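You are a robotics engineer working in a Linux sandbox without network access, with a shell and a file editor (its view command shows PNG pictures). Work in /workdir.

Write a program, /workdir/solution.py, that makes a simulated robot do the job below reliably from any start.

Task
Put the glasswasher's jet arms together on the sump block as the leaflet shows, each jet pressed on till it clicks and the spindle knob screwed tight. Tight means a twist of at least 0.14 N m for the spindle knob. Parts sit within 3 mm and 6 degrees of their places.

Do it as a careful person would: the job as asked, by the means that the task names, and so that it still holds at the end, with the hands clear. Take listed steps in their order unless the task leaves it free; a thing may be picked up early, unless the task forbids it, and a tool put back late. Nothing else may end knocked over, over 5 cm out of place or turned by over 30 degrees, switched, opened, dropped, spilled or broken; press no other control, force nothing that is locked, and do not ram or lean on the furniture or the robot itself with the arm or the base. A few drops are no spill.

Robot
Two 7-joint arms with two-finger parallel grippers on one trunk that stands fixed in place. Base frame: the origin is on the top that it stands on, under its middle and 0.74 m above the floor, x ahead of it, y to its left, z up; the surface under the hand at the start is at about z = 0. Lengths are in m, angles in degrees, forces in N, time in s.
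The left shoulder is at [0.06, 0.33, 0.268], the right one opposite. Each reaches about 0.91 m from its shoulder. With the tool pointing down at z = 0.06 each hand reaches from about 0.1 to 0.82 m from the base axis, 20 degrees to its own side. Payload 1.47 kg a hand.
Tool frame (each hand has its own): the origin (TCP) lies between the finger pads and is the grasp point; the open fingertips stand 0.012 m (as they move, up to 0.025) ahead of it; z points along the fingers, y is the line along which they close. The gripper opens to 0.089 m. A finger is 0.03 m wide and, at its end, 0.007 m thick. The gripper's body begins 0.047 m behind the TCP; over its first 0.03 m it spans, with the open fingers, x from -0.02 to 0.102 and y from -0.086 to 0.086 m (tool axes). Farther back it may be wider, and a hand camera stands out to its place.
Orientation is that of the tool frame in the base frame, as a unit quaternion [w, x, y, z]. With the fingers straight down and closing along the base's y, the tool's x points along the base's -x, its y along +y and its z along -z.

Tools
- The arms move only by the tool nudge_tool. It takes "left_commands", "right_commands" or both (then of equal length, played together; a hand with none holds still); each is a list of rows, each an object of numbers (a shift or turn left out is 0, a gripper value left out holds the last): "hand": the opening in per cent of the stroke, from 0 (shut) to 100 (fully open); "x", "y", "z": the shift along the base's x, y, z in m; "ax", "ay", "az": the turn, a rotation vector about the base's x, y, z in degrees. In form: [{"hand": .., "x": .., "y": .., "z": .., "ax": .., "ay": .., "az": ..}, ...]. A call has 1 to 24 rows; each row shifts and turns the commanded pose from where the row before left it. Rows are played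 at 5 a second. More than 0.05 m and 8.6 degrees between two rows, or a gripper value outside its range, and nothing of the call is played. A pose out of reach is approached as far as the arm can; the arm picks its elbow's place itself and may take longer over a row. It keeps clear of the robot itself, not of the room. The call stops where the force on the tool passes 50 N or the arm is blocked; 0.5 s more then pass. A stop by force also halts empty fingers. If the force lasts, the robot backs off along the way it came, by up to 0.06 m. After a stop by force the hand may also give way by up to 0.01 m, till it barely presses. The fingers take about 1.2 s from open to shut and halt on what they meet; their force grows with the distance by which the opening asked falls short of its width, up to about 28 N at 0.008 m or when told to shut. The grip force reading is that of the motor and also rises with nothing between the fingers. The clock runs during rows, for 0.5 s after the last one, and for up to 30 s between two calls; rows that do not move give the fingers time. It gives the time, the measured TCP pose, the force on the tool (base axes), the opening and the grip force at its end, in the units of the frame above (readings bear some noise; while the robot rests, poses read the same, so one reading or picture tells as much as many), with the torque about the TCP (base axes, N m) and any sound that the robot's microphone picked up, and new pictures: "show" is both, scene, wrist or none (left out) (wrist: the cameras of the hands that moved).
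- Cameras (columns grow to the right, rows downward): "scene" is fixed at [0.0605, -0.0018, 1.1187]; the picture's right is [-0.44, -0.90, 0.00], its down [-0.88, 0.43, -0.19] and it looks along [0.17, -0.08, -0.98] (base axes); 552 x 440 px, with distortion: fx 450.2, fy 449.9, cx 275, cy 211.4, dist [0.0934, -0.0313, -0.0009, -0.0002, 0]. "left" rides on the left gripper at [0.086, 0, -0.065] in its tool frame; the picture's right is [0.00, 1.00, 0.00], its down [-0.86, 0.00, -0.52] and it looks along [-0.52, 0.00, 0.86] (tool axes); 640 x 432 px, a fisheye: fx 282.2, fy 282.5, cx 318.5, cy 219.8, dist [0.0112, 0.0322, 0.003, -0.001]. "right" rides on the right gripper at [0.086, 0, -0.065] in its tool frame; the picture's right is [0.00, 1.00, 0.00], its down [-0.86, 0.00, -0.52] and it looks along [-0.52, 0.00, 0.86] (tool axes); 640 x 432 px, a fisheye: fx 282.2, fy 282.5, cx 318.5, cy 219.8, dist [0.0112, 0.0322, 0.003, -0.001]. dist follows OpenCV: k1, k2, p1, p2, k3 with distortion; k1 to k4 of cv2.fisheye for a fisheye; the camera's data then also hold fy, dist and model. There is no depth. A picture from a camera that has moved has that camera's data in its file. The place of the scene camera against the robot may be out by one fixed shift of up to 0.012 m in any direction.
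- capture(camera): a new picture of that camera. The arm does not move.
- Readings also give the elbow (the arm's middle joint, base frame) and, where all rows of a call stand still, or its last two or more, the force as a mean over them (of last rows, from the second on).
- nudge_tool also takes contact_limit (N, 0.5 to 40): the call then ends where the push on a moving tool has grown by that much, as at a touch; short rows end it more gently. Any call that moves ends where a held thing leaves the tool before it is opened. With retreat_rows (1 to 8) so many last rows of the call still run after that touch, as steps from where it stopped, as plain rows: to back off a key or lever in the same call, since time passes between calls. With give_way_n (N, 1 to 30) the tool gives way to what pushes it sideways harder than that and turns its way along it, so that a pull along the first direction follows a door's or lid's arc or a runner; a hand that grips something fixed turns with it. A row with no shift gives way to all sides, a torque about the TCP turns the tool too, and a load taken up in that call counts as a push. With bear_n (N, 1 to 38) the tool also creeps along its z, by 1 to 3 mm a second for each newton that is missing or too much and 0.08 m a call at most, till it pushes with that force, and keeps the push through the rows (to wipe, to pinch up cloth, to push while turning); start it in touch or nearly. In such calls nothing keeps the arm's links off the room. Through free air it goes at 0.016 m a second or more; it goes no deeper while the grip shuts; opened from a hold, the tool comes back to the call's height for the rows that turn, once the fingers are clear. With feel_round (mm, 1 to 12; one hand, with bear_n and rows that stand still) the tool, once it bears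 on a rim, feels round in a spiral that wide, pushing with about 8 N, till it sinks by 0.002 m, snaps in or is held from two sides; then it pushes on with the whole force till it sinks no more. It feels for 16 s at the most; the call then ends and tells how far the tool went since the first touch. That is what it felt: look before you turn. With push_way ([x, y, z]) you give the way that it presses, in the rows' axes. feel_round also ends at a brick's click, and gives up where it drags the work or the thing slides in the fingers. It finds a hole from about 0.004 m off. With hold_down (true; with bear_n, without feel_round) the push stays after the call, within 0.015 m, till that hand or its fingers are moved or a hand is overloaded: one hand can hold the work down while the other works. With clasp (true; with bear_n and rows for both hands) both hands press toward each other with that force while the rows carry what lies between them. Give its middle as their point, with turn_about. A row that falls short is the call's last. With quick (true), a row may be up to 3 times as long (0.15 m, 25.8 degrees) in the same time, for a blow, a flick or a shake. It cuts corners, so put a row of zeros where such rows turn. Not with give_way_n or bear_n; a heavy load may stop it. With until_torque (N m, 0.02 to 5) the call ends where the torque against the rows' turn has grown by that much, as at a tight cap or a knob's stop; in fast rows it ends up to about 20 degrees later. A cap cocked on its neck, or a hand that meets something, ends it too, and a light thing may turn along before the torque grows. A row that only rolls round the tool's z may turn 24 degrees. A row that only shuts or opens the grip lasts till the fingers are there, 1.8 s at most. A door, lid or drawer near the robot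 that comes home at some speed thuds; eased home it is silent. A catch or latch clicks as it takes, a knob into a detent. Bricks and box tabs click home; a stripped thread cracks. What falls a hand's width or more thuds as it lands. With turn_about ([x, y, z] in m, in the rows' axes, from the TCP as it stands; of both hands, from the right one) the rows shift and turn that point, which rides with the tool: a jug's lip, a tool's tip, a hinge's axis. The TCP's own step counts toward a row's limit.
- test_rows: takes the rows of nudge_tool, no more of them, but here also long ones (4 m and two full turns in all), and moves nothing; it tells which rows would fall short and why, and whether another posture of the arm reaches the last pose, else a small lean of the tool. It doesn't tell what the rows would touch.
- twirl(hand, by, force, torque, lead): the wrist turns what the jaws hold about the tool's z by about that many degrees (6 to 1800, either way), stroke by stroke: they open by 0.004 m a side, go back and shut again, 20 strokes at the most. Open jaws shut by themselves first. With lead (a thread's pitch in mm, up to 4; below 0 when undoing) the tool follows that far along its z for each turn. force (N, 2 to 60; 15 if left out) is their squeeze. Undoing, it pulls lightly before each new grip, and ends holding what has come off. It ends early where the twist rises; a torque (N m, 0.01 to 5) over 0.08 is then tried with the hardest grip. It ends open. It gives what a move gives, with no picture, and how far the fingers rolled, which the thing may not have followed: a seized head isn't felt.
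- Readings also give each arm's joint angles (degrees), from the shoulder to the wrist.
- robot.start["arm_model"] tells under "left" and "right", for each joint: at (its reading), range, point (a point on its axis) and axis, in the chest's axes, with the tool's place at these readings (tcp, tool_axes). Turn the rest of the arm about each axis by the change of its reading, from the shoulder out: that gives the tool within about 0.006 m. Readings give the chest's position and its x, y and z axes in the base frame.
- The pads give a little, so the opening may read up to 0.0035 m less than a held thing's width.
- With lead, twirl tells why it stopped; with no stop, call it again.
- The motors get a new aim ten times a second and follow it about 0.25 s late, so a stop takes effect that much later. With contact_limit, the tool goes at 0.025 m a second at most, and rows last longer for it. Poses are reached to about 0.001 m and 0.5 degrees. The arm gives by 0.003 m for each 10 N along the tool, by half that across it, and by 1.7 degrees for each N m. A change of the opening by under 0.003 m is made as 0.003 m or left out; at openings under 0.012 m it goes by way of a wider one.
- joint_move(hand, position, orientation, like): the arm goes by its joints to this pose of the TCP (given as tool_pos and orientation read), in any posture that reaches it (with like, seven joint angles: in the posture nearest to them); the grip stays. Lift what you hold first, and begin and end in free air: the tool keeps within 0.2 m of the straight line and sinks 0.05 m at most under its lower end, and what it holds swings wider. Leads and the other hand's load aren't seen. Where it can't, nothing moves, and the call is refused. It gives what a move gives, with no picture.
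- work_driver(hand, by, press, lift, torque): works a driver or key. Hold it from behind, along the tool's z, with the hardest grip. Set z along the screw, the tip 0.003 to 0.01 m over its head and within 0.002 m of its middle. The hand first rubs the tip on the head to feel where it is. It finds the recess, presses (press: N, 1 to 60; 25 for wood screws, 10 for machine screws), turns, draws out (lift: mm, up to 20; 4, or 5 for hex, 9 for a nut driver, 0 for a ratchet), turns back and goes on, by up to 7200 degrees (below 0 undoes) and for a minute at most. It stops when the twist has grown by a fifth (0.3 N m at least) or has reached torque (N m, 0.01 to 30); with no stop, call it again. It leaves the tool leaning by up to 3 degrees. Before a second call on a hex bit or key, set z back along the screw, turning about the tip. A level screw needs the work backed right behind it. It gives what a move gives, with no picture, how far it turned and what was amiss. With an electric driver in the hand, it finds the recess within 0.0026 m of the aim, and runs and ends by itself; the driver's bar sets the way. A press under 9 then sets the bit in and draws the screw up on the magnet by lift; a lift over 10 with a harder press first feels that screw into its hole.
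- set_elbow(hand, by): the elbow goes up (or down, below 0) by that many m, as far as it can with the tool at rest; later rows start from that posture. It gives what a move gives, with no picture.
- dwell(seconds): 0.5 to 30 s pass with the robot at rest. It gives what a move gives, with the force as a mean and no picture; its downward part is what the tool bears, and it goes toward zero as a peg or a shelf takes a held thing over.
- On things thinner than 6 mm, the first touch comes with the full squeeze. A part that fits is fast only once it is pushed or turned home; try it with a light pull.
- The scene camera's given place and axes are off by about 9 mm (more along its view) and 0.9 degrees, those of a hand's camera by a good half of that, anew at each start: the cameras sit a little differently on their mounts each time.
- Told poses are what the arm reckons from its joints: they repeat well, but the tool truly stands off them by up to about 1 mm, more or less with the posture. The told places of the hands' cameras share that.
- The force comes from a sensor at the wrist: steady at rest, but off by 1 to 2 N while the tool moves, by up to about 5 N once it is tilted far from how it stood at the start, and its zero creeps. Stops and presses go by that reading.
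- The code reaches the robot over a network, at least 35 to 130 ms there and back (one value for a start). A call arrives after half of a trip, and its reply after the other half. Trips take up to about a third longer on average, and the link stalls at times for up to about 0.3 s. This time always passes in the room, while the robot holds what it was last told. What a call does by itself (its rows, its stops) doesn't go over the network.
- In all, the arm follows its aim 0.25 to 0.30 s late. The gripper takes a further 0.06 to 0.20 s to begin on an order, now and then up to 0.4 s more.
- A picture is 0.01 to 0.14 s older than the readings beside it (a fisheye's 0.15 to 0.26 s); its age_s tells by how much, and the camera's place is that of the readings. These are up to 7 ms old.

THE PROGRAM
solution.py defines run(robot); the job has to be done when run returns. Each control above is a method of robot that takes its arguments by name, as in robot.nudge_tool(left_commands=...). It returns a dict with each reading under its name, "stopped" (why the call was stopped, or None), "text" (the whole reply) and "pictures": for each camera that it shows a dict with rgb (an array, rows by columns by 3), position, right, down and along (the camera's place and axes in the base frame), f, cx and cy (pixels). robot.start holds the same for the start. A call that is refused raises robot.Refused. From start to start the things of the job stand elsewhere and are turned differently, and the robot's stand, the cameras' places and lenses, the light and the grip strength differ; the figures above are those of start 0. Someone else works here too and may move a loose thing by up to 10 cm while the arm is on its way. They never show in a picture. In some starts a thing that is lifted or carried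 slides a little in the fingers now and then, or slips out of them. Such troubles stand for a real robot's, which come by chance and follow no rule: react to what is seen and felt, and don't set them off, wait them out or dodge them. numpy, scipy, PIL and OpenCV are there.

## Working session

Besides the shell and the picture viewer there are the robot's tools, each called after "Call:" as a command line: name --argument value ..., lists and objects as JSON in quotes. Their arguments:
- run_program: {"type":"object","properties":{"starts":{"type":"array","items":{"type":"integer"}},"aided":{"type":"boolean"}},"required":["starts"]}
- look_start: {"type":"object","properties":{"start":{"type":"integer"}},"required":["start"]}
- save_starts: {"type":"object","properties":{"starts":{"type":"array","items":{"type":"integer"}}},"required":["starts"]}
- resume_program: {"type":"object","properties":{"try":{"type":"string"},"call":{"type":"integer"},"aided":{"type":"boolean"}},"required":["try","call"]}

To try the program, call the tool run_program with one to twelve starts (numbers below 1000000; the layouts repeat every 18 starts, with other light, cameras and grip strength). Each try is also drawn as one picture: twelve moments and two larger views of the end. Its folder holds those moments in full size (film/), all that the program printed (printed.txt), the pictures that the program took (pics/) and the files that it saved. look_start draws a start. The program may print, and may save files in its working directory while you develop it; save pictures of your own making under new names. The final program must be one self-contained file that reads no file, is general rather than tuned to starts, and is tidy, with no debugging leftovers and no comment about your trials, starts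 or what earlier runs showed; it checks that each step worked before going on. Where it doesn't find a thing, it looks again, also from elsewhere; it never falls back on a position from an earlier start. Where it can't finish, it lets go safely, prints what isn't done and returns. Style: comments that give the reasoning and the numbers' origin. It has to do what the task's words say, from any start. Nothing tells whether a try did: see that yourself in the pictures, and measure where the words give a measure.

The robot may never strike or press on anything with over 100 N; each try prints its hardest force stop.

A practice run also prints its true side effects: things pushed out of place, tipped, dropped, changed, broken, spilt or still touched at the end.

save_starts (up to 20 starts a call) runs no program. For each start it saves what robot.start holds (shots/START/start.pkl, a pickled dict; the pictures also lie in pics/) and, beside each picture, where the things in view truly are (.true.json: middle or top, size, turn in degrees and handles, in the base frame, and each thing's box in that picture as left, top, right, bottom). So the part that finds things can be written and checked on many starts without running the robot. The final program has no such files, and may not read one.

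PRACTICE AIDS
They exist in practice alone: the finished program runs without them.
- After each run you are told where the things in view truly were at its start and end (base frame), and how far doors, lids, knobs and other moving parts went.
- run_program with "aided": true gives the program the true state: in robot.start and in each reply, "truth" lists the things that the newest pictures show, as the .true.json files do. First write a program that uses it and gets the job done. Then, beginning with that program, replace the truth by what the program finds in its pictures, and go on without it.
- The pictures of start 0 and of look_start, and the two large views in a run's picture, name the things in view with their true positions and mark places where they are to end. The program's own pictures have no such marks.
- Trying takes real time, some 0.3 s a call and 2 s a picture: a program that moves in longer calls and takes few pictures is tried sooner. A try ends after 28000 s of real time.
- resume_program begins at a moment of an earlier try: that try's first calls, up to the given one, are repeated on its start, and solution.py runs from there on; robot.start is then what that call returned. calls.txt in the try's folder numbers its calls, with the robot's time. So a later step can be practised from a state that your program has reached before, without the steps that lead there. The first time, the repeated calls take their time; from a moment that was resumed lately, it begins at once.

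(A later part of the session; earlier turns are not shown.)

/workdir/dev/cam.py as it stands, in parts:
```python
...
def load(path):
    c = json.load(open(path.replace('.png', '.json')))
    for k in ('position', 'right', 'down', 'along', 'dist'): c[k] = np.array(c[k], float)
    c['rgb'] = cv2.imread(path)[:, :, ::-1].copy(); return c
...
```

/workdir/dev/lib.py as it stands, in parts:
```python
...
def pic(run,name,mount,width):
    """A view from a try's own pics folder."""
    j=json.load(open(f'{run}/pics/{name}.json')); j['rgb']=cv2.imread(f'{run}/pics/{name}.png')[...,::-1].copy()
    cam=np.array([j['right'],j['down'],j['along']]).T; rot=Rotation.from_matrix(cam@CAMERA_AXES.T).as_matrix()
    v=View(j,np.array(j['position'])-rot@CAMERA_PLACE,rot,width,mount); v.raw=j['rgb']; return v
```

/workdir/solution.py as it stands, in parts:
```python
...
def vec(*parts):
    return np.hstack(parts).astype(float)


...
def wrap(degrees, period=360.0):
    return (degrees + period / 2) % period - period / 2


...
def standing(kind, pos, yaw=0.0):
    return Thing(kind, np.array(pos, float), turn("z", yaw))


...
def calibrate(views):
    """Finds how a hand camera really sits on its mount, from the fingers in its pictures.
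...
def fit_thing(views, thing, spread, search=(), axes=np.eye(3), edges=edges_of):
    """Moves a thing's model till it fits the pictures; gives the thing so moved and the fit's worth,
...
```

Call:
run_program --starts '[197,198,199,200,201,202,203,204]'

```text
start 197: the program ran to its end; ended at 1060 s after 799 calls; force stops 0; side effects: none; picture: runs/064_start197/film.png
truly, at the start (base frame, m): filter middle [0.19, -0.256, 0.025], turned 136.0 degrees; overflow pipe middle [0.32, -0.619, 0.026], turned 30.0 degrees; slip ring middle [0.533, 0.153, 0.005], turned -112.0 degrees; slip ring middle [0.37, -0.104, 0.005], turned -153.0 degrees; wash arm middle [0.413, 0.251, 0.014], turned 85.0 degrees; spacer middle [0.173, -0.422, 0.011], turned -118.0 degrees; rinse arm middle [0.137, 0.172, 0.011], turned -147.0 degrees; blue jet middle [0.475, 0.011, 0.009], turned -105.0 degrees; blue jet middle [0.24, -0.111, 0.009], turned 89.0 degrees; blue jet middle [0.433, 0.068, 0.009], turned 33.0 degrees; blue jet middle [0.319, -0.083, 0.009], turned -75.0 degrees; blue jet middle [0.214, -0.175, 0.009], turned -145.0 degrees; blue jet middle [0.071, -0.128, 0.009], turned 72.0 degrees; red jet middle [0.374, -0.525, 0.009], turned 162.0 degrees; red jet middle [0.268, -0.58, 0.009], turned -109.0 degrees; spindle knob middle [0.433, -0.395, 0.008], turned 61.0 degrees
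truly, at the end (base frame, m): filter middle [0.325, -0.336, 0.033], turned 56.0 degrees; overflow pipe middle [0.325, -0.199, 0.034], turned 19.0 degrees; slip ring middle [0.324, -0.268, 0.136], turned -103.0 degrees; wash arm middle [0.325, -0.268, 0.089], turned 90.0 degrees; spacer middle [0.325, -0.267, 0.106], turned -58.0 degrees; rinse arm middle [0.325, -0.268, 0.128], turned 0.0 degrees; blue jet middle [0.325, -0.22, 0.104], turned -57.0 degrees; blue jet middle [0.325, -0.148, 0.104], turned 91.0 degrees; blue jet middle [0.325, -0.352, 0.104], turned -108.0 degrees; blue jet middle [0.325, -0.316, 0.104], turned -73.0 degrees; blue jet middle [0.325, -0.184, 0.104], turned -145.0 degrees; blue jet middle [0.325, -0.388, 0.104], turned -99.0 degrees; red jet middle [0.425, -0.269, 0.14], turned -170.0 degrees; red jet middle [0.225, -0.267, 0.14], turned -60.0 degrees; spindle knob middle [0.325, -0.268, 0.149], turned 81.0 degrees
Trouble: the fingers did not close on the blue jet as they should.
Trouble: the fingers met something beside the rinse arm.
Trouble: the fingers met something beside the rinse arm.
The jet arms are put together.

start 198: the program ran to its end; ended at 1213 s after 912 calls; force stops 0; side effects: none; picture: runs/064_start198/film.png
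truly, at the start (base frame, m): filter middle [0.221, -0.498, 0.025], turned -133.0 degrees; overflow pipe middle [0.207, -0.087, 0.026], turned 68.0 degrees; slip ring middle [0.463, 0.136, 0.005], turned -168.0 degrees; slip ring middle [0.152, -0.084, 0.005], turned -115.0 degrees; wash arm middle [0.399, 0.279, 0.014], turned -90.0 degrees; spacer middle [0.434, -0.355, 0.011], turned 149.0 degrees; rinse arm middle [0.302, 0.332, 0.011], turned -96.0 degrees; blue jet middle [0.442, -0.17, 0.009], turned 25.0 degrees; blue jet middle [0.378, 0.032, 0.009], turned 113.0 degrees; blue jet middle [0.294, 0.139, 0.009], turned 133.0 degrees; blue jet middle [0.229, 0.207, 0.009], turned 94.0 degrees; blue jet middle [0.064, -0.085, 0.009], turned -17.0 degrees; blue jet middle [0.587, 0.217, 0.009], turned 114.0 degrees; red jet middle [0.419, -0.102, 0.009], turned 79.0 degrees; red jet middle [0.224, -0.387, 0.009], turned -75.0 degrees; spindle knob middle [0.154, -0.204, 0.008], turned 27.0 degrees
truly, at the end (base frame, m): filter middle [0.324, -0.236, 0.033], turned -20.0 degrees; overflow pipe middle [0.325, -0.099, 0.034], turned 77.0 degrees; slip ring middle [0.325, -0.168, 0.136], turned -149.0 degrees; wash arm middle [0.325, -0.168, 0.089], turned -90.0 degrees; spacer middle [0.325, -0.168, 0.106], turned -148.0 degrees; rinse arm middle [0.325, -0.168, 0.128], turned -180.0 degrees; blue jet middle [0.325, -0.12, 0.104], turned 96.0 degrees; blue jet middle [0.325, -0.216, 0.104], turned 154.0 degrees; blue jet middle [0.325, -0.252, 0.104], turned 162.0 degrees; blue jet middle [0.325, -0.048, 0.104], turned 113.0 degrees; blue jet middle [0.325, -0.288, 0.104], turned 121.0 degrees; blue jet middle [0.325, -0.084, 0.104], turned 34.0 degrees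; red jet middle [0.425, -0.168, 0.14], turned 65.0 degrees; red jet middle [0.225, -0.168, 0.14], turned -20.0 degrees; spindle knob middle [0.325, -0.167, 0.149], turned -137.0 degrees
Trouble: the wash arm is no longer between the fingers.
Trouble: the wash arm has slid in the fingers.
The jet arms are put together.

start 199: the program ran to its end; ended at 1174 s after 820 calls; force stops 0; side effects: none; picture: runs/064_start199/film.png
truly, at the start (base frame, m): filter middle [0.405, -0.444, 0.025], turned 139.0 degrees; overflow pipe middle [0.293, -0.37, 0.026], turned -96.0 degrees; slip ring middle [0.364, -0.02, 0.005], turned -92.0 degrees; slip ring middle [0.424, 0.053, 0.005], turned 126.0 degrees; wash arm middle [0.459, 0.344, 0.014], turned -94.0 degrees; spacer middle [0.242, -0.317, 0.011], turned -22.0 degrees; rinse arm middle [0.33, 0.27, 0.011], turned -101.0 degrees; blue jet middle [0.176, 0.026, 0.009], turned -111.0 degrees; blue jet middle [0.424, -0.06, 0.009], turned 112.0 degrees; blue jet middle [0.217, -0.22, 0.009], turned -116.0 degrees; blue jet middle [0.209, 0.176, 0.009], turned -24.0 degrees; blue jet middle [0.135, 0.277, 0.009], turned -73.0 degrees; blue jet middle [0.083, -0.139, 0.009], turned -125.0 degrees; red jet middle [0.418, -0.158, 0.009], turned -58.0 degrees; red jet middle [0.128, -0.18, 0.009], turned 155.0 degrees; spindle knob middle [0.174, -0.44, 0.008], turned -131.0 degrees
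truly, at the end (base frame, m): filter middle [0.325, -0.235, 0.033], turned -141.0 degrees; overflow pipe middle [0.325, -0.1, 0.034], turned -137.0 degrees; slip ring middle [0.325, -0.167, 0.136], turned 143.0 degrees; wash arm middle [0.325, -0.168, 0.089], turned 90.0 degrees; spacer middle [0.325, -0.167, 0.106], turned -47.0 degrees; rinse arm middle [0.325, -0.167, 0.128], turned 2.0 degrees; blue jet middle [0.325, -0.12, 0.104], turned -94.0 degrees; blue jet middle [0.325, -0.216, 0.104], turned 163.0 degrees; blue jet middle [0.325, -0.084, 0.104], turned 77.0 degrees; blue jet middle [0.325, -0.252, 0.104], turned -3.0 degrees; blue jet middle [0.325, -0.048, 0.104], turned -1.0 degrees; blue jet middle [0.325, -0.288, 0.104], turned -112.0 degrees; red jet middle [0.425, -0.165, 0.14], turned -84.0 degrees; red jet middle [0.225, -0.17, 0.14], turned 13.0 degrees; spindle knob middle [0.325, -0.167, 0.149], turned -66.0 degrees
Trouble: the slip ring is no longer between the fingers.
The jet arms are put together.

start 200: the program ran to its end; ended at 1013 s after 725 calls; force stops 0; side effects: none; picture: runs/064_start200/film.png
truly, at the start (base frame, m): filter middle [0.215, -0.342, 0.025], turned 130.0 degrees; overflow pipe middle [0.419, -0.435, 0.026], turned 52.0 degrees; slip ring middle [0.161, 0.205, 0.005], turned 75.0 degrees; slip ring middle [0.098, -0.064, 0.005], turned -2.0 degrees; wash arm middle [0.56, 0.297, 0.014], turned 64.0 degrees; spacer middle [0.368, -0.372, 0.011], turned -35.0 degrees; rinse arm middle [0.368, 0.315, 0.011], turned 65.0 degrees; blue jet middle [0.296, -0.017, 0.009], turned -155.0 degrees; blue jet middle [0.187, -0.155, 0.009], turned 30.0 degrees; blue jet middle [0.365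, 0.062, 0.009], turned -13.0 degrees; blue jet middle [0.219, -0.016, 0.009], turned -44.0 degrees; blue jet middle [0.327, 0.164, 0.009], turned 95.0 degrees; blue jet middle [0.441, -0.204, 0.009], turned -33.0 degrees; red jet middle [0.221, -0.409, 0.009], turned 154.0 degrees; red jet middle [0.192, -0.108, 0.009], turned -36.0 degrees; spindle knob middle [0.328, -0.424, 0.008], turned -15.0 degrees
truly, at the end (base frame, m): filter middle [0.324, -0.236, 0.033], turned 50.0 degrees; overflow pipe middle [0.321, -0.1, 0.034], turned 14.0 degrees; slip ring middle [0.323, -0.168, 0.136], turned 82.0 degrees; wash arm middle [0.323, -0.168, 0.089], turned -90.0 degrees; spacer middle [0.323, -0.167, 0.106], turned 7.0 degrees; rinse arm middle [0.322, -0.167, 0.128], turned 0.0 degrees; blue jet middle [0.323, -0.048, 0.104], turned -180.0 degrees; blue jet middle [0.322, -0.288, 0.104], turned 74.0 degrees; blue jet middle [0.322, -0.216, 0.104], turned 28.0 degrees; blue jet middle [0.322, -0.252, 0.104], turned -12.0 degrees; blue jet middle [0.323, -0.084, 0.104], turned 55.0 degrees; blue jet middle [0.323, -0.12, 0.104], turned 33.0 degrees; red jet middle [0.222, -0.167, 0.14], turned -175.0 degrees; red jet middle [0.422, -0.168, 0.14], turned -121.0 degrees; spindle knob middle [0.322, -0.167, 0.149], turned 39.0 degrees
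The jet arms are put together.

start 201: the program ran to its end; ended at 1056 s after 759 calls; force stops 0; side effects: none; picture: runs/064_start201/film.png
truly, at the start (base frame, m): filter middle [0.273, -0.347, 0.025], turned 36.0 degrees; overflow pipe middle [0.426, -0.184, 0.026], turned 178.0 degrees; slip ring middle [0.289, 0.123, 0.005], turned 45.0 degrees; slip ring middle [0.259, 0.248, 0.005], turned -16.0 degrees; wash arm middle [0.47, 0.264, 0.014], turned -115.0 degrees; spacer middle [0.396, -0.359, 0.011], turned 140.0 degrees; rinse arm middle [0.351, 0.246, 0.011], turned -91.0 degrees; blue jet middle [0.378, 0.048, 0.009], turned -155.0 degrees; blue jet middle [0.128, -0.006, 0.009], turned -165.0 degrees; blue jet middle [0.165, -0.138, 0.009], turned -117.0 degrees; blue jet middle [0.218, -0.249, 0.009], turned -29.0 degrees; blue jet middle [0.106, 0.14, 0.009], turned 26.0 degrees; blue jet middle [0.219, -0.009, 0.009], turned 75.0 degrees; red jet middle [0.122, -0.064, 0.009], turned -109.0 degrees; red jet middle [0.343, -0.415, 0.009], turned 112.0 degrees; spindle knob middle [0.291, -0.532, 0.008], turned -66.0 degrees
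truly, at the end (base frame, m): filter middle [0.324, -0.235, 0.033], turned -13.0 degrees; overflow pipe middle [0.32, -0.1, 0.034], turned 101.0 degrees; slip ring middle [0.321, -0.167, 0.136], turned -77.0 degrees; wash arm middle [0.322, -0.167, 0.089], turned 90.0 degrees; spacer middle [0.322, -0.167, 0.106], turned -172.0 degrees; rinse arm middle [0.321, -0.167, 0.128], turned 0.0 degrees; blue jet middle [0.322, -0.215, 0.104], turned -126.0 degrees; blue jet middle [0.322, -0.251, 0.104], turned -155.0 degrees; blue jet middle [0.321, -0.083, 0.104], turned 123.0 degrees; blue jet middle [0.321, -0.047, 0.104], turned 164.0 degrees; blue jet middle [0.322, -0.287, 0.104], turned 140.0 degrees; blue jet middle [0.321, -0.119, 0.104], turned 104.0 degrees; red jet middle [0.221, -0.166, 0.14], turned 168.0 degrees; red jet middle [0.421, -0.168, 0.14], turned 132.0 degrees; spindle knob middle [0.321, -0.167, 0.149], turned 20.0 degrees
Trouble: the fingers did not close on the blue jet as they should.
The jet arms are put together.

start 202: the program ran to its end; ended at 1061 s after 746 calls; force stops 0; side effects: none; picture: runs/064_start202/film.png
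truly, at the start (base frame, m): filter middle [0.439, -0.162, 0.025], turned -172.0 degrees; overflow pipe middle [0.3, -0.074, 0.026], turned 4.0 degrees; slip ring middle [0.33, -0.004, 0.005], turned -155.0 degrees; slip ring middle [0.213, 0.005, 0.005], turned -6.0 degrees; wash arm middle [0.439, 0.212, 0.014], turned -90.0 degrees; spacer middle [0.223, -0.407, 0.011], turned 171.0 degrees; rinse arm middle [0.258, 0.288, 0.011], turned 72.0 degrees; blue jet middle [0.379, 0.029, 0.009], turned 64.0 degrees; blue jet middle [0.362, -0.054, 0.009], turned 14.0 degrees; blue jet middle [0.129, -0.116, 0.009], turned -35.0 degrees; blue jet middle [0.35, 0.149, 0.009], turned -4.0 degrees; blue jet middle [0.412, -0.083, 0.009], turned -15.0 degrees; blue jet middle [0.207, -0.248, 0.009], turned -121.0 degrees; red jet middle [0.206, -0.475, 0.009], turned 67.0 degrees; red jet middle [0.361, -0.521, 0.009], turned 160.0 degrees; spindle knob middle [0.162, -0.26, 0.008], turned -105.0 degrees
truly, at the end (base frame, m): filter middle [0.325, -0.285, 0.033], turned -133.0 degrees; overflow pipe middle [0.325, -0.15, 0.034], turned -103.0 degrees; slip ring middle [0.324, -0.218, 0.136], turned -66.0 degrees; wash arm middle [0.324, -0.218, 0.089], turned -90.0 degrees; spacer middle [0.325, -0.218, 0.106], turned -171.0 degrees; rinse arm middle [0.324, -0.218, 0.128], turned 0.0 degrees; blue jet middle [0.325, -0.266, 0.104], turned 110.0 degrees; blue jet middle [0.325, -0.302, 0.104], turned 64.0 degrees; blue jet middle [0.325, -0.338, 0.104], turned -16.0 degrees; blue jet middle [0.324, -0.134, 0.104], turned -63.0 degrees; blue jet middle [0.324, -0.17, 0.104], turned 31.0 degrees; blue jet middle [0.324, -0.098, 0.104], turned 97.0 degrees; red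 jet middle [0.224, -0.219, 0.14], turned 104.0 degrees; red jet middle [0.424, -0.217, 0.14], turned -169.0 degrees; spindle knob middle [0.324, -0.217, 0.149], turned -174.0 degrees
Trouble: the fingers did not close on the spindle knob as they should.
The jet arms are put together.

start 203: the program ran to its end; ended at 1123 s after 797 calls; force stops 0; side effects: none; picture: runs/064_start203/film.png
truly, at the start (base frame, m): filter middle [0.175, -0.205, 0.025], turned -1.0 degrees; overflow pipe middle [0.339, -0.383, 0.026], turned -179.0 degrees; slip ring middle [0.297, 0.041, 0.005], turned -166.0 degrees; slip ring middle [0.108, 0.117, 0.005], turned -111.0 degrees; wash arm middle [0.399, 0.268, 0.014], turned -91.0 degrees; spacer middle [0.426, -0.265, 0.011], turned -7.0 degrees; rinse arm middle [0.307, 0.306, 0.011], turned -73.0 degrees; blue jet middle [0.147, -0.026, 0.009], turned 56.0 degrees; blue jet middle [0.49, 0.27, 0.009], turned -147.0 degrees; blue jet middle [0.234, -0.146, 0.009], turned 88.0 degrees; blue jet middle [0.423, -0.098, 0.009], turned 2.0 degrees; blue jet middle [0.2, -0.087, 0.009], turned -116.0 degrees; blue jet middle [0.359, 0.073, 0.009], turned 170.0 degrees; red jet middle [0.49, -0.454, 0.009], turned -46.0 degrees; red jet middle [0.121, -0.165, 0.009], turned -107.0 degrees; spindle knob middle [0.194, -0.404, 0.008], turned -95.0 degrees
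truly, at the end (base frame, m): filter middle [0.326, -0.235, 0.033], turned 71.0 degrees; overflow pipe middle [0.326, -0.1, 0.034], turned 131.0 degrees; slip ring middle [0.325, -0.167, 0.136], turned -160.0 degrees; wash arm middle [0.325, -0.168, 0.089], turned -90.0 degrees; spacer middle [0.325, -0.167, 0.106], turned 14.0 degrees; rinse arm middle [0.325, -0.167, 0.128], turned 0.0 degrees; blue jet middle [0.325, -0.12, 0.104], turned 74.0 degrees; blue jet middle [0.326, -0.084, 0.104], turned 134.0 degrees; blue jet middle [0.326, -0.048, 0.104], turned 178.0 degrees; blue jet middle [0.325, -0.216, 0.104], turned 63.0 degrees; blue jet middle [0.325, -0.288, 0.104], turned -85.0 degrees; blue jet middle [0.325, -0.252, 0.104], turned -151.0 degrees; red jet middle [0.425, -0.166, 0.14], turned -25.0 degrees; red jet middle [0.225, -0.168, 0.14], turned 46.0 degrees; spindle knob middle [0.325, -0.167, 0.149], turned -28.0 degrees
Trouble: the filter is not where it was.
The jet arms are put together.

start 204: the program ran to its end; ended at 928 s after 694 calls; force stops 0; side effects: none; picture: runs/064_start204/film.png
truly, at the start (base frame, m): filter middle [0.53, -0.538, 0.025], turned -137.0 degrees; overflow pipe middle [0.217, -0.581, 0.026], turned -107.0 degrees; slip ring middle [0.277, 0.034, 0.005], turned 43.0 degrees; slip ring middle [0.212, 0.154, 0.005], turned 19.0 degrees; wash arm middle [0.42, 0.312, 0.014], turned 79.0 degrees; spacer middle [0.303, -0.378, 0.011], turned 36.0 degrees; rinse arm middle [0.336, 0.248, 0.011], turned -91.0 degrees; blue jet middle [0.443, -0.188, 0.009], turned -161.0 degrees; blue jet middle [0.45, 0.056, 0.009], turned -10.0 degrees; blue jet middle [0.229, -0.027, 0.009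], turned -7.0 degrees; blue jet middle [0.174, -0.07, 0.009], turned -142.0 degrees; blue jet middle [0.442, -0.059, 0.009], turned 135.0 degrees; blue jet middle [0.159, 0.065, 0.009], turned 164.0 degrees; red jet middle [0.431, -0.348, 0.009], turned -77.0 degrees; red jet middle [0.125, -0.266, 0.009], turned -145.0 degrees; spindle knob middle [0.522, -0.438, 0.008], turned 125.0 degrees
truly, at the end (base frame, m): filter middle [0.325, -0.286, 0.033], turned -57.0 degrees; overflow pipe middle [0.325, -0.149, 0.034], turned -107.0 degrees; slip ring middle [0.325, -0.217, 0.136], turned -40.0 degrees; wash arm middle [0.325, -0.218, 0.089], turned -90.0 degrees; spacer middle [0.325, -0.217, 0.106], turned 171.0 degrees; rinse arm middle [0.325, -0.218, 0.128], turned 0.0 degrees; blue jet middle [0.325, -0.17, 0.104], turned -90.0 degrees; blue jet middle [0.326, -0.098, 0.104], turned -61.0 degrees; blue jet middle [0.325, -0.302, 0.104], turned 23.0 degrees; blue jet middle [0.325, -0.338, 0.104], turned 59.0 degrees; blue jet middle [0.325, -0.266, 0.104], turned -175.0 degrees; blue jet middle [0.325, -0.134, 0.104], turned 173.0 degrees; red jet middle [0.425, -0.218, 0.14], turned -77.0 degrees; red jet middle [0.225, -0.217, 0.14], turned 79.0 degrees; spindle knob middle [0.325, -0.217, 0.149], turned 160.0 degrees
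The jet arms are put together.
```

```bash
cd /workdir; for s in 199 200 201; do echo "== $s"; grep -n "twirl" runs/064_start$s/calls.txt | tail -1; grep capture runs/064_start$s/calls.txt | tail -9 | tr '\n' ';'; echo; tail -1 runs/064_start$s/calls.txt; done; ls shots | tr '\n' ' '; echo; python - <<'E'
import json,glob
for d in sorted(glob.glob('/workdir/shots/*'),key=lambda p:int(p.split('/')[-1])):
    s=int(d.split('/')[-1])
    if s%18 in (1,2,3):
        for f in glob.glob(d+'/**/*scene*.true.json',recursive=True):
            t=json.load(open(f))
            t=t if isinstance(t,list) else t.get('things',t)
            print(s,s%18,[x for x in t if 'sump' in str(x)])
E
sed -n '/def check_block/,/^    def [a-z_]*(self.*/p' solution.py | head -40
```

```text
== 199
786:786 1127.1 s twirl
741 919.3 s capture;750 934.4 s capture;757 943.7 s capture;769 959.1 s capture;779 968.3 s capture;797 1143.7 s capture;800 1146.5 s capture;810 1157.6 s capture;818 1169.6 s capture;
820 1174.1 s joint_move
== 200
692:692 966.4 s twirl
651 762.3 s capture;657 768.9 s capture;663 775.4 s capture;674 787.1 s capture;685 809.8 s capture;703 984.1 s capture;711 997.5 s capture;714 999.8 s capture;723 1008.8 s capture;
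725 1012.6 s joint_move
== 201
689:689 975.0 s twirl
703 994.0 s capture;713 1005.5 s capture;716 1008.0 s capture;726 1018.0 s capture;734 1030.2 s capture;737 1032.4 s capture;744 1039.3 s capture;747 1041.6 s capture;757 1052.1 s capture;
759 1055.8 s joint_move
0 1 10 11 12 13 14 15 16 17 2 3 4 5 6 7 8 9 
1 1 []
2 2 []
3 3 []
    def check_block(self, view):
        """Makes sure from travel height that the block still stands where it stood."""
        block, worth = self.measure_block(view, span=0)
        if worth < 0.2:
            raise Trouble("the block is not where it was")
        self.scene.note_yaw(block.yaw)

    def shows_seated(self, view, step):
```

View /workdir/runs/064_start201/film.png

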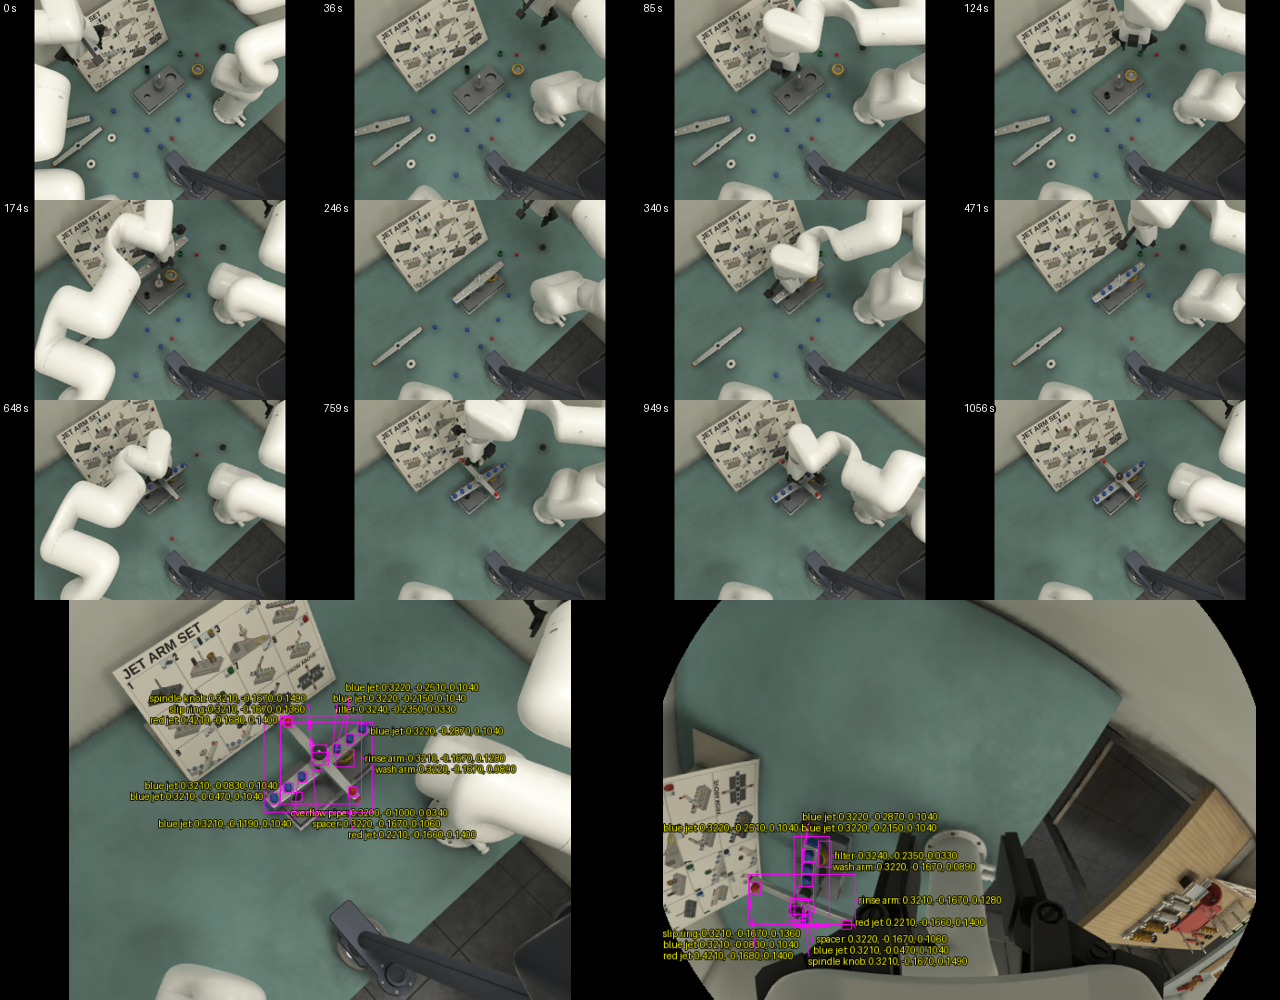

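```bash
cd /workdir; sed -n '/def measure_block/,/def shows_seated/p' solution.py; sed -n '/def note_yaw/,/^    def /p' solution.py; sed -n '/def measure_arm/,/^    def /p' solution.py; sed -n '/^def pic/,/^def /p' dev/lib.py; head -20 dev/lib.py; sed -n '/^def fit_thing/,/^def /p' solution.py
```

```text
    def measure_block(self, view, edges=edges_of, span=0.006):
        turns = 1 if edges is edges_of else 0
        return fit_thing([view.past(view.screens + self.scene.fitted())], self.scene.block,
                         (0.002, 0.002, 0, 0, 0, turns), span and ((0, span, 0.001), (1, span, 0.001)),
                         edges=edges)

    def measure_arm(self, step, view, swing):
        """Measures how a mounted arm is turned, which it does freely; gives the arm as it stands."""
        scene, seat = self.scene, self.scene.seat(step)
        arm, worth = fit_thing([view.past(view.screens + scene.fitted(step))], seat,
                               (0.001, 0.002, 0, 0, 0, 3), axes=seat.rot,
                               search=((1, 0.003, 0.001), (5, swing, swing / 12)))
        if worth < 0.3:
            raise Trouble(f"the {step.kind.name} is not where it was")
        scene.turned[step] += wrap(arm.yaw - seat.yaw)
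        return arm

    def check_block(self, view):
        """Makes sure from travel height that the block still stands where it stood."""
        block, worth = self.measure_block(view, span=0)
        if worth < 0.2:
            raise Trouble("the block is not where it was")
        self.scene.note_yaw(block.yaw)

    def shows_seated(self, view, step):
    def note_yaw(self, yaw):
        """A picture may take the block's base plate for its top and be a degree out; the median is not."""
        self.yaws.append(self.yaws[0] + wrap(yaw - self.yaws[0]))
        self.block.rot = turn("z", np.median(self.yaws))

    def fitted(self, but=None):
    def measure_arm(self, step, view, swing):
        """Measures how a mounted arm is turned, which it does freely; gives the arm as it stands."""
        scene, seat = self.scene, self.scene.seat(step)
        arm, worth = fit_thing([view.past(view.screens + scene.fitted(step))], seat,
                               (0.001, 0.002, 0, 0, 0, 3), axes=seat.rot,
                               search=((1, 0.003, 0.001), (5, swing, swing / 12)))
        if worth < 0.3:
            raise Trouble(f"the {step.kind.name} is not where it was")
        scene.turned[step] += wrap(arm.yaw - seat.yaw)
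        return arm

    def check_block(self, view):
def pic(run,name,mount,width):
    """A view from a try's own pics folder."""
    j=json.load(open(f'{run}/pics/{name}.json')); j['rgb']=cv2.imread(f'{run}/pics/{name}.png')[...,::-1].copy()
    cam=np.array([j['right'],j['down'],j['along']]).T; rot=Rotation.from_matrix(cam@CAMERA_AXES.T).as_matrix()
    v=View(j,np.array(j['position'])-rot@CAMERA_PLACE,rot,width,mount); v.raw=j['rgb']; return v
import glob,pickle,time,json,sys
for f in sorted(glob.glob('/workdir/src/*.py')): exec(compile(open(f).read(),f,'exec'))
def mk(r,h,mount=np.zeros(6)):
    q=r[h+'_orientation']; return View(r['pictures'][h],np.array(r[h+'_tool_pos']),Rotation.from_quat([*q[1:],q[0]]).as_matrix(),r[h+'_width'],mount)
def survey_views(run,verbose=False):
    out=[]
    for h in ('left','right'):
        vs=[mk(pickle.load(open(f,'rb')),h) for f in sorted(glob.glob(f'{run}/snap*_{h}_sv.pkl'))]
        m,q=calibrate(vs)
        if verbose: print(run,h,np.round(m*([1e3]*3+[57.3]*3),2),round(q,2))
        for v in vs: v.set_mount(m)
        out+=vs
    return out
def truth(start):
    seen={}
    for c in ['scene','left','right']:
        for th in json.load(open(f'/workdir/shots/{start%18}/pics/000_{c}.true.json'))['things']: seen[(th['name'],tuple(th['centre']))]=th
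    return list(seen.values())
def save(name,im): cv2.imwrite(f'/workdir/view/{name}.png',np.clip(im,0,255).astype(np.uint8)[...,::-1] if im.ndim==3 else np.clip(im,0,255).astype(np.uint8))
import re
def fit_thing(views, thing, spread, search=(), axes=np.eye(3), edges=edges_of):
    """Moves a thing's model till it fits the pictures; gives the thing so moved and the fit's worth,
    which is the share of its edges in sight that were found.

    `spread` holds the expected error of its shift along `axes` (m) and of its turn about them
    (degrees), 0 where it is fixed. `search` lists (index, range, step) to be tried as well.
    """
    spread = np.array(spread, float)
    free = spread > 0
    own = {view: edges(thing, view) for view in views}

    def moved(values):
        change = np.zeros(6)
        change[free] = values
        spin = Rotation.from_rotvec(axes @ change[3:], degrees=True).as_matrix()
        return Thing(thing.kind, thing.pos + axes @ change[:3], spin @ thing.rot)

    def model(view, values):
        return moved(values).carry(own[view])

    values, found, shown = fit_edges(views, model, np.zeros(free.sum()), spread[free])
    if search:
        grids = np.meshgrid(*(np.arange(-span, span + step / 2, step) for _, span, step in search))
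        guesses = np.zeros((grids[0].size, 6))
        for (index, _, _), grid in zip(search, grids):
            guesses[:, index] = grid.ravel()
        rival = fit_edges(views, model, best_guess(views, model, guesses[:, free]), spread[free])
        # Among many guesses one may fit by chance, so it has to be clearly better.
        if rival[1] > found + 0.1 * shown:
            values, found, shown = rival[0], rival[1], max(shown, rival[2])
    return moved(values), found / max(shown, 10)


def ramp(value, low, high):
```

```bash
cd /workdir; grep -n "^class \|^def " solution.py; sed -n '/^class Scene/,/def note_yaw/p' solution.py | head -70
```

```text
17:def vec(*parts):
21:def unit(v):
25:def turn(axis, degrees):
29:def wrap(degrees, period=360.0):
33:def heading(degrees):
37:def bearing(v):
41:def apart(a, b):
46:def pointing_down(yaw, lean=0.0):
54:def yaw_of(rot):
58:def lean_of(rot):
62:class Trouble(Exception):
66:class HeldUp(Trouble):
74:class Round:
94:class JetArm:
159:class Thing:
205:def standing(kind, pos, yaw=0.0):
209:def resting(kind, pos, yaw, tilt):
217:def settled(part):
228:def tip_lead(width):
236:def gripper_boxes(width):
256:def finger_outline(width):
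276:class View:
362:def join(*edges):
366:def line(start, end, count):
371:def arc(radius, z, start=0.0, span=360.0, count=36):
377:def across(view, edges):
384:def edge_contrast(view, edges):
391:def nearest_edges(view, edges, reach):
410:def best_guess(views, model, guesses):
424:def fit_edges(views, model, start, spread, reaches=(3.0, 1.5, 1.0), occluded=True):
459:def calibrate(views):
490:def unobscured(edges, eye, solid):
496:def turned_edges(profile, bore, eye):
518:def arm_edges(kind):
534:def peg_edges(kind, x, eye):
540:def nipple_edges(arm, x, view):
547:def fallen_arm_edges(kind, eye):
560:def block_edges():
567:def spindle_edges(block, view):
573:def edges_of(thing, view):
582:def fit_thing(views, thing, spread, search=(), axes=np.eye(3), edges=edges_of):
615:def ramp(value, low, high):
619:def colour_maps(view):
661:def plan_of(views, z, colours):
675:def best_match(layers, pattern, radius, yaws):
694:def closest(views, pos, count):
698:def fit_block(views, block, span):
703:def find_block(views):
717:def find_leaflet(views):
730:def find_bench(views):
738:def find_jet_arm(views, kind):
754:def rims_of(profile):
758:def coloured_rims(view, part):
766:def likeness(view, thing):
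804:def has_colour(view, part):
809:def shifted_to(view, pixel, part, middle=None):
815:def poses_in(view, kind, tilts):
840:def find_round(views, kind, tilts, taken, least):
858:def patch_outline(view, part):
868:def match_outline(view, outline, part):
882:def socket_sign(view, part):
891:def rests(part, tilt, yaws):
898:def fit_loose(view, part):
903:def nipples_missing(view, arm):
912:def fit_loose_arm(view, arm):
938:def rate_by_edges(view, part):
952:def rate_by_outline(view, part, outline):
964:def find_again(view, part):
976:def shift_along(view, arm, span, image, low, high):
986:def align_by_nipple(view, arm, x):
1006:def covers(thing, pos):
1020:class Kinematics:
1077:class Hand:
1224:def balls(points, radius=0.0):
1229:def face(half_length, half_width, z):
1235:def surface(thing):
1257:def post(pos, foot, radius, top):
1263:def fixtures(hands, bench):
1278:def load_box(load):
1284:def clearance(obstacles, pos, rot, boxes):
1295:def links(arm, joints):
1304:def arm_clearance(obstacles, arm, joints):
1315:def parking(hand, walls=None):
1324:def resting_arm(arm, joints):
1334:def lowest(pos, rot, boxes):
1346:def way_out(rot):
1353:class Approach:
1367:def posture_over(arm, pos, rot):
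1376:def approaches(hand, poses, opening, obstacles, least=0.002):
1400:def grip_pose(part, yaw, lean=0.0, stretch=0.0):
1417:def righting_pose(part, lean):
1425:def face_pose(arm, side, opening):
1438:def girth(part, pos, rot):
1446:def landing_pose(load, width, pos, yaw, lean):
1457:def tool_pose(load, pos, yaw, tilt=np.eye(3)):
1463:def under_fingertips(kind, lean):
1471:def load_of(kind, lean):
1480:class Step:
1509:def jet_steps(kind, arm):
1528:def strain(hand, pos, lean=0):
1534:class Scene:
1778:class Job:
2285:def run(robot):
class Scene:
    """What is known of the bench, and the ways in which the hands can work on it."""

    def __init__(self, hands):
        self.hands = hands
        self.block = self.leaflet = self.fixed = None
        self.parked = {hand: parking(hand) for hand in hands}
        self.yaws = []          # the block's, as each look has shown it
        self.loose = []
        self.done = []          # the steps whose parts are on the block
        self.clicked = []       # those of them whose jets have clicked
        self.barred = set()     # (step or loose part, hand, lean) that the robot refused
        self.turned = {WASH: 0.0, RINSE: 0.0}       # how far each arm has turned off its place

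    def seat(self, step):
        """A step's part as it sits once it is fitted."""
        base = self.seat(step.arm) if step.arm else self.block
        return standing(step.kind, vec(base.carry(vec(step.x, 0, 0))[:2], step.level),
                        base.yaw + step.yaw + self.turned.get(step, 0))

    def tilt(self, step):
        """How a part has to be tilted to go on straight: a jet, like its arm under the push."""
        play = math.copysign(step.arm.kind.play, step.x) if step.arm else 0
        return Rotation.from_rotvec(play * self.seat(step).rot[:, 1], degrees=True).as_matrix()

    def note_yaw(self, yaw):
```

```bash
cd /workdir; cat > dev/block_track.py <<'E'
# Fits the block in every hand picture of a plain-build try.
import sys,os
exec(open('/workdir/dev/lib.py').read())
run=sys.argv[1]; x0,y0=float(sys.argv[2]),float(sys.argv[3]); yaw0=float(sys.argv[4]) if len(sys.argv)>4 else -90
names=sorted(os.path.basename(f)[:-4] for f in glob.glob(run+'/pics/*.png') if 'scene' not in f and not os.path.basename(f).startswith('000'))
mounts={}
for h in ('left','right'):
    first=[n for n in names if n.endswith(h)][:5 if h=='left' else 4]
    try:
        vs=[pic(run,n,np.zeros(6),0.0887) for n in first]
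        mounts[h]=calibrate(vs)[0]
    except Exception as e:
        print('cal',e); mounts[h]=np.zeros(6)
for n in names:
    h=n.split('_')[1]
    v=pic(run,n,mounts[h],0.04)
    b=standing(BLOCK,vec(x0,y0,0),yaw0)
    if np.linalg.norm(v.pos[:2]-b.pos[:2])>0.2 if hasattr(v,'pos') else False: continue
    t,w=fit_thing([v],b,(0.003,0.003,0,0,0,2),((0,0.006,0.001),(5,3,0.5)))
    if w>0.3: print(n,'dx %.1f dy %.1f dyaw %.2f  w %.2f'%((t.pos[0]-x0)*1e3,(t.pos[1]-y0)*1e3,wrap(t.yaw-yaw0),w))
E
sed -n 276,300p solution.py; grep -n "^BLOCK" solution.py; sed -n 560,566p solution.py; (python dev/block_track.py runs/064_start201 0.325 -0.1675 > dev/bt201.txt 2>&1 &  python dev/block_track.py runs/064_start200 0.325 -0.1675 > dev/bt200.txt 2>&1; wait); cat dev/bt201.txt; echo; cat dev/bt200.txt
```

```text
class View:
    """A hand camera's picture with the pose of the tool that took it."""

    def __init__(self, picture, tool_pos, tool_rot, width, mount):
        self.lens = {key: picture[key] for key in ("f", "fy", "cx", "cy", "dist")}
        self.rgb = cv2.GaussianBlur(picture["rgb"].astype(np.float32), (0, 0), 0.6)
        self.tool_pos, self.tool_rot, self.width = tool_pos, tool_rot, width
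        self.screens = []       # things that hide what is behind them
        self.colours = self.unhidden = None
        self.set_mount(mount)

    def set_mount(self, mount):
        """`mount` is the camera's shift (m) and turn (rad) off its nominal place, in its axes."""
        self.pos = self.from_tool(CAMERA_PLACE + CAMERA_AXES @ mount[:3])
        self.rot = self.tool_rot @ CAMERA_AXES @ Rotation.from_rotvec(mount[3:6]).as_matrix()

    def from_tool(self, points):
        return self.tool_pos + points @ self.tool_rot.T

    def past(self, screens):
        """The same picture, for looking at what is not behind these things."""
        view = copy.copy(self)
        view.screens, view.unhidden = screens, None
        return view

141:BLOCK_HALF = (0.105, 0.055)
142:BLOCK_TOP = 0.031
def block_edges():
    corners = [vec(a * BLOCK_HALF[0], b * BLOCK_HALF[1], BLOCK_TOP)
               for a, b in ((1, 1), (-1, 1), (-1, -1), (1, -1))]
    sides = [line(a, b, 26)[1:-1] for a, b in zip(corners, corners[1:] + corners[:1])]
    return join(*sides, *(arc(radius, BLOCK_TOP) + vec(x, 0, 0) for x, radius in WELLS.values()))


Traceback (most recent call last):
  File "/workdir/dev/block_track.py", line 16, in <module>
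    v=pic(run,n,mounts[h],0.04)
  File "<string>", line 43, in pic
  File "/workdir/src/d_view.py", line 17, in __init__
    self.set_mount(mount)
    ~~~~~~~~~~~~~~^^^^^^^
  File "/workdir/src/d_view.py", line 21, in set_mount
    self.pos = self.from_tool(CAMERA_PLACE + CAMERA_AXES @ mount[:3])
                                                           ~~~~~^^^^
IndexError: invalid index to scalar variable.

Traceback (most recent call last):
  File "/workdir/dev/block_track.py", line 16, in <module>
    v=pic(run,n,mounts[h],0.04)
  File "<string>", line 43, in pic
  File "/workdir/src/d_view.py", line 17, in __init__
    self.set_mount(mount)
    ~~~~~~~~~~~~~~^^^^^^^
  File "/workdir/src/d_view.py", line 21, in set_mount
    self.pos = self.from_tool(CAMERA_PLACE + CAMERA_AXES @ mount[:3])
                                                           ~~~~~^^^^
IndexError: invalid index to scalar variable.
```

```bash
cd /workdir; sed -n 459,488p solution.py; sed -n 136,158p solution.py; sed -n 698,716p solution.py; grep -n "calibrate" solution.py; sed -n '/def survey/,/^    def /p' solution.py
```

```text
def calibrate(views):
    """Finds how a hand camera really sits on its mount, from the fingers in its pictures.

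    The fingers are the one thing whose place in the tool frame is known exactly, and they stand
    just where the camera has to be right. Pictures at several openings fix all six freedoms.
    """
    # The mount may be out by 2 cm, so first try shifts on a grid of 1.5 x 1.5 x 3 mm.
    shifts = np.mgrid[-0.018:0.0181:0.0015, -0.018:0.0181:0.0015, -0.024:0.0241:0.003]
    shifts = shifts.reshape(3, -1).T
    scores = np.zeros(len(shifts))
    for view in views:
        view.set_mount(np.zeros(6))
        edges = view.from_tool(finger_outline(view.width)[::2])
        pixels, normals = across(view, edges[None] - (shifts @ view.rot.T)[:, None, None])
        grey = cv2.GaussianBlur(np.log(view.rgb.mean(2) + 10), (0, 0), 1.5)
        a, b = view.sample(pixels + 3 * normals, grey), view.sample(pixels - 3 * normals, grey)
        # Fingers are black: an edge counts the more, the darker its dark side is.
        dark = np.minimum(a, b) < np.percentile(grey[grey > math.log(14)], 25)
        scores += (np.minimum(np.abs(a - b), 0.6) * dark).sum(1)

    def model(view, mount):
        view.set_mount(mount)
        return view.from_tool(finger_outline(view.width))

    # The camera's axes are good to about 0.4 degrees (0.007 rad).
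    return fit_edges(views, model, vec(shifts[scores.argmax()], 0, 0, 0),
                     [0.003] * 3 + [0.007] * 3, reaches=(5.0, 3.0, 1.5, 1.0), occluded=False)[0]


# ------------------------------------------------------------------------ what things look like

NIPPLE_HEIGHT = 0.0061
CAP_LENGTH = 0.007

# The sump block: its origin is on the bench under the spindle, its x points to the filter's well.
BLOCK_HALF = (0.105, 0.055)
BLOCK_TOP = 0.031
PLATE_RIM, PLATE_TOP = 0.006, 0.005     # its base plate stands out all round
WELL_FLOOR = 0.008
WELLS = {PIPE: (-0.068, 0.0127), FILTER: (0.068, 0.0235)}     # place along x, radius
BOSS_TOP = 0.066
SPINDLE_TOP = 0.156
THREAD_START = 0.1485   # the knob's foot drops this far before it has to be turned
SPINDLE = Round("spindle", 1, "grey", ((6, 0), (6, 156)), 0, 0)
SPINDLE_PROFILE = ((21.4, 31), (19.1, 66), (5.9, 66), (5.9, 139), (4, 139), (4, 154), (3, 156))

FLANGE = Round("foot of an arm's base", 2, "white", ((70, 0), (70, 8)), 0, 0)

# The leaflet leans back from its front foot.
LEAFLET_WIDTH, LEAFLET_DEPTH, LEAFLET_HEIGHT = 0.42, 0.193, 0.265


@dataclass(eq=False)
def fit_block(views, block, span):
    search = ((0, span, 0.002), (1, span, 0.002), (5, 3, 1)) if span else ()
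    return fit_thing(closest(views, block.pos, 4), block, (0.003, 0.003, 0, 0, 0, 2), search)


def find_block(views):
    def pattern(x, y):
        out = np.maximum(np.abs(x) - BLOCK_HALF[0], np.abs(y) - BLOCK_HALF[1])
        return [(0, (out < 0) & (out > -0.02), 0.5), (1, (out > 0.004) & (out < 0.025), 0.5)]

    pos, yaw, score = best_match(plan_of(views, BLOCK_TOP, ("grey", "bench")), pattern, 0.16,
                                 range(0, 180, 3))
    if score < 0.6:
        return None
    # Only its two unlike wells tell the block's ends apart.
    fits = [fit_block(views, standing("block", pos, yaw + half_turn), 0.006) for half_turn in (0, 180)]
    return max(fits, key=lambda fit: fit[1])[0]


71:# Sizes were measured in calibrated hand-camera pictures. A part's place is the middle of its foot.
459:def calibrate(views):
1857:        """Pictures from the lookouts. The first round also calibrates each hand's camera."""
1867:                hand.mount = calibrate(own)
    def survey(self):
        """Finds the block and all the loose parts, looking again from elsewhere if need be."""
        scene, views = self.scene, []
        for lookouts in LOOKOUTS:
            views += self.look_round(lookouts)
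            found = scene.find_all(views)
            if found and not scene.missing():
                return
        if not found:
            raise Trouble("the sump block or the leaflet is not to be seen")

    def check_load(self, hand, view):
```

```bash
cd /workdir; sed -n 1850,1875p solution.py; grep -n -A8 "^LOOKOUTS" solution.py; cat runs/064_start201/pics/006_left.json | head -c 600
```

```text
        if hand.pos[2] < TRAVEL_HEIGHTS[-1] - 0.005:
            top = hand.arm.forward(posture)[0] if posture is not None else vec(hand.pos[:2], 0.25)
            hand.try_move(top)

    # -- looking

    def look_round(self, lookouts):
        """Pictures from the lookouts. The first round also calibrates each hand's camera."""
        views, first = [], self.scene.fixed is None
        for hand in self.hands:
            own = []
            for (x, y, yaw), opening in zip(lookouts[hand.side], (1, 0.55, 0.25, 1, 1)):
                posture = hand.arm.solve(vec(x, y, 0.28), pointing_down(yaw))
                if posture is not None and self.travel(hand, posture):
                    hand.set_opening(STROKE * (opening if first else 1))
                    own.append(hand.look())
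            if first:
                hand.mount = calibrate(own)
                for view in own:
                    view.set_mount(hand.mount)
            views += own
        return views

    def survey(self):
        """Finds the block and all the loose parts, looking again from elsewhere if need be."""
        scene, views = self.scene, []
1768:LOOKOUTS = (
1769-    {"left": ((0.35, 0.25, 90), (0.45, 0.10, 0), (0.42, 0.22, 180), (0.30, 0.05, 180), (0.33, 0.05, -90)),
1770-     "right": ((0.33, -0.45, -90), (0.42, -0.20, 0), (0.33, -0.30, 90), (0.30, -0.15, 180),
1771-               (0.42, -0.42, 180))},
1772-    {"left": ((0.40, 0.35, 135), (0.45, 0.28, 45), (0.20, 0.08, -135), (0.45, 0.00, -135)),
1773-     "right": ((0.42, -0.40, -45), (0.20, -0.55, -135), (0.20, -0.08, 135), (0.45, -0.30, 135))})
1774-
1775-ATTEMPTS = 6
1776-
{"position": [0.3493, 0.1637, 0.3454], "right": [-1.0, -0.0015, -0.0], "down": [-0.0012, 0.8591, 0.512], "along": [-0.0008, 0.512, -0.8591], "f": 282.2, "cx": 318.5, "cy": 219.8, "fy": 282.5, "dist": [0.0112, 0.0322, 0.003, -0.001], "model": "fisheye", "age_s": 0.253}
```

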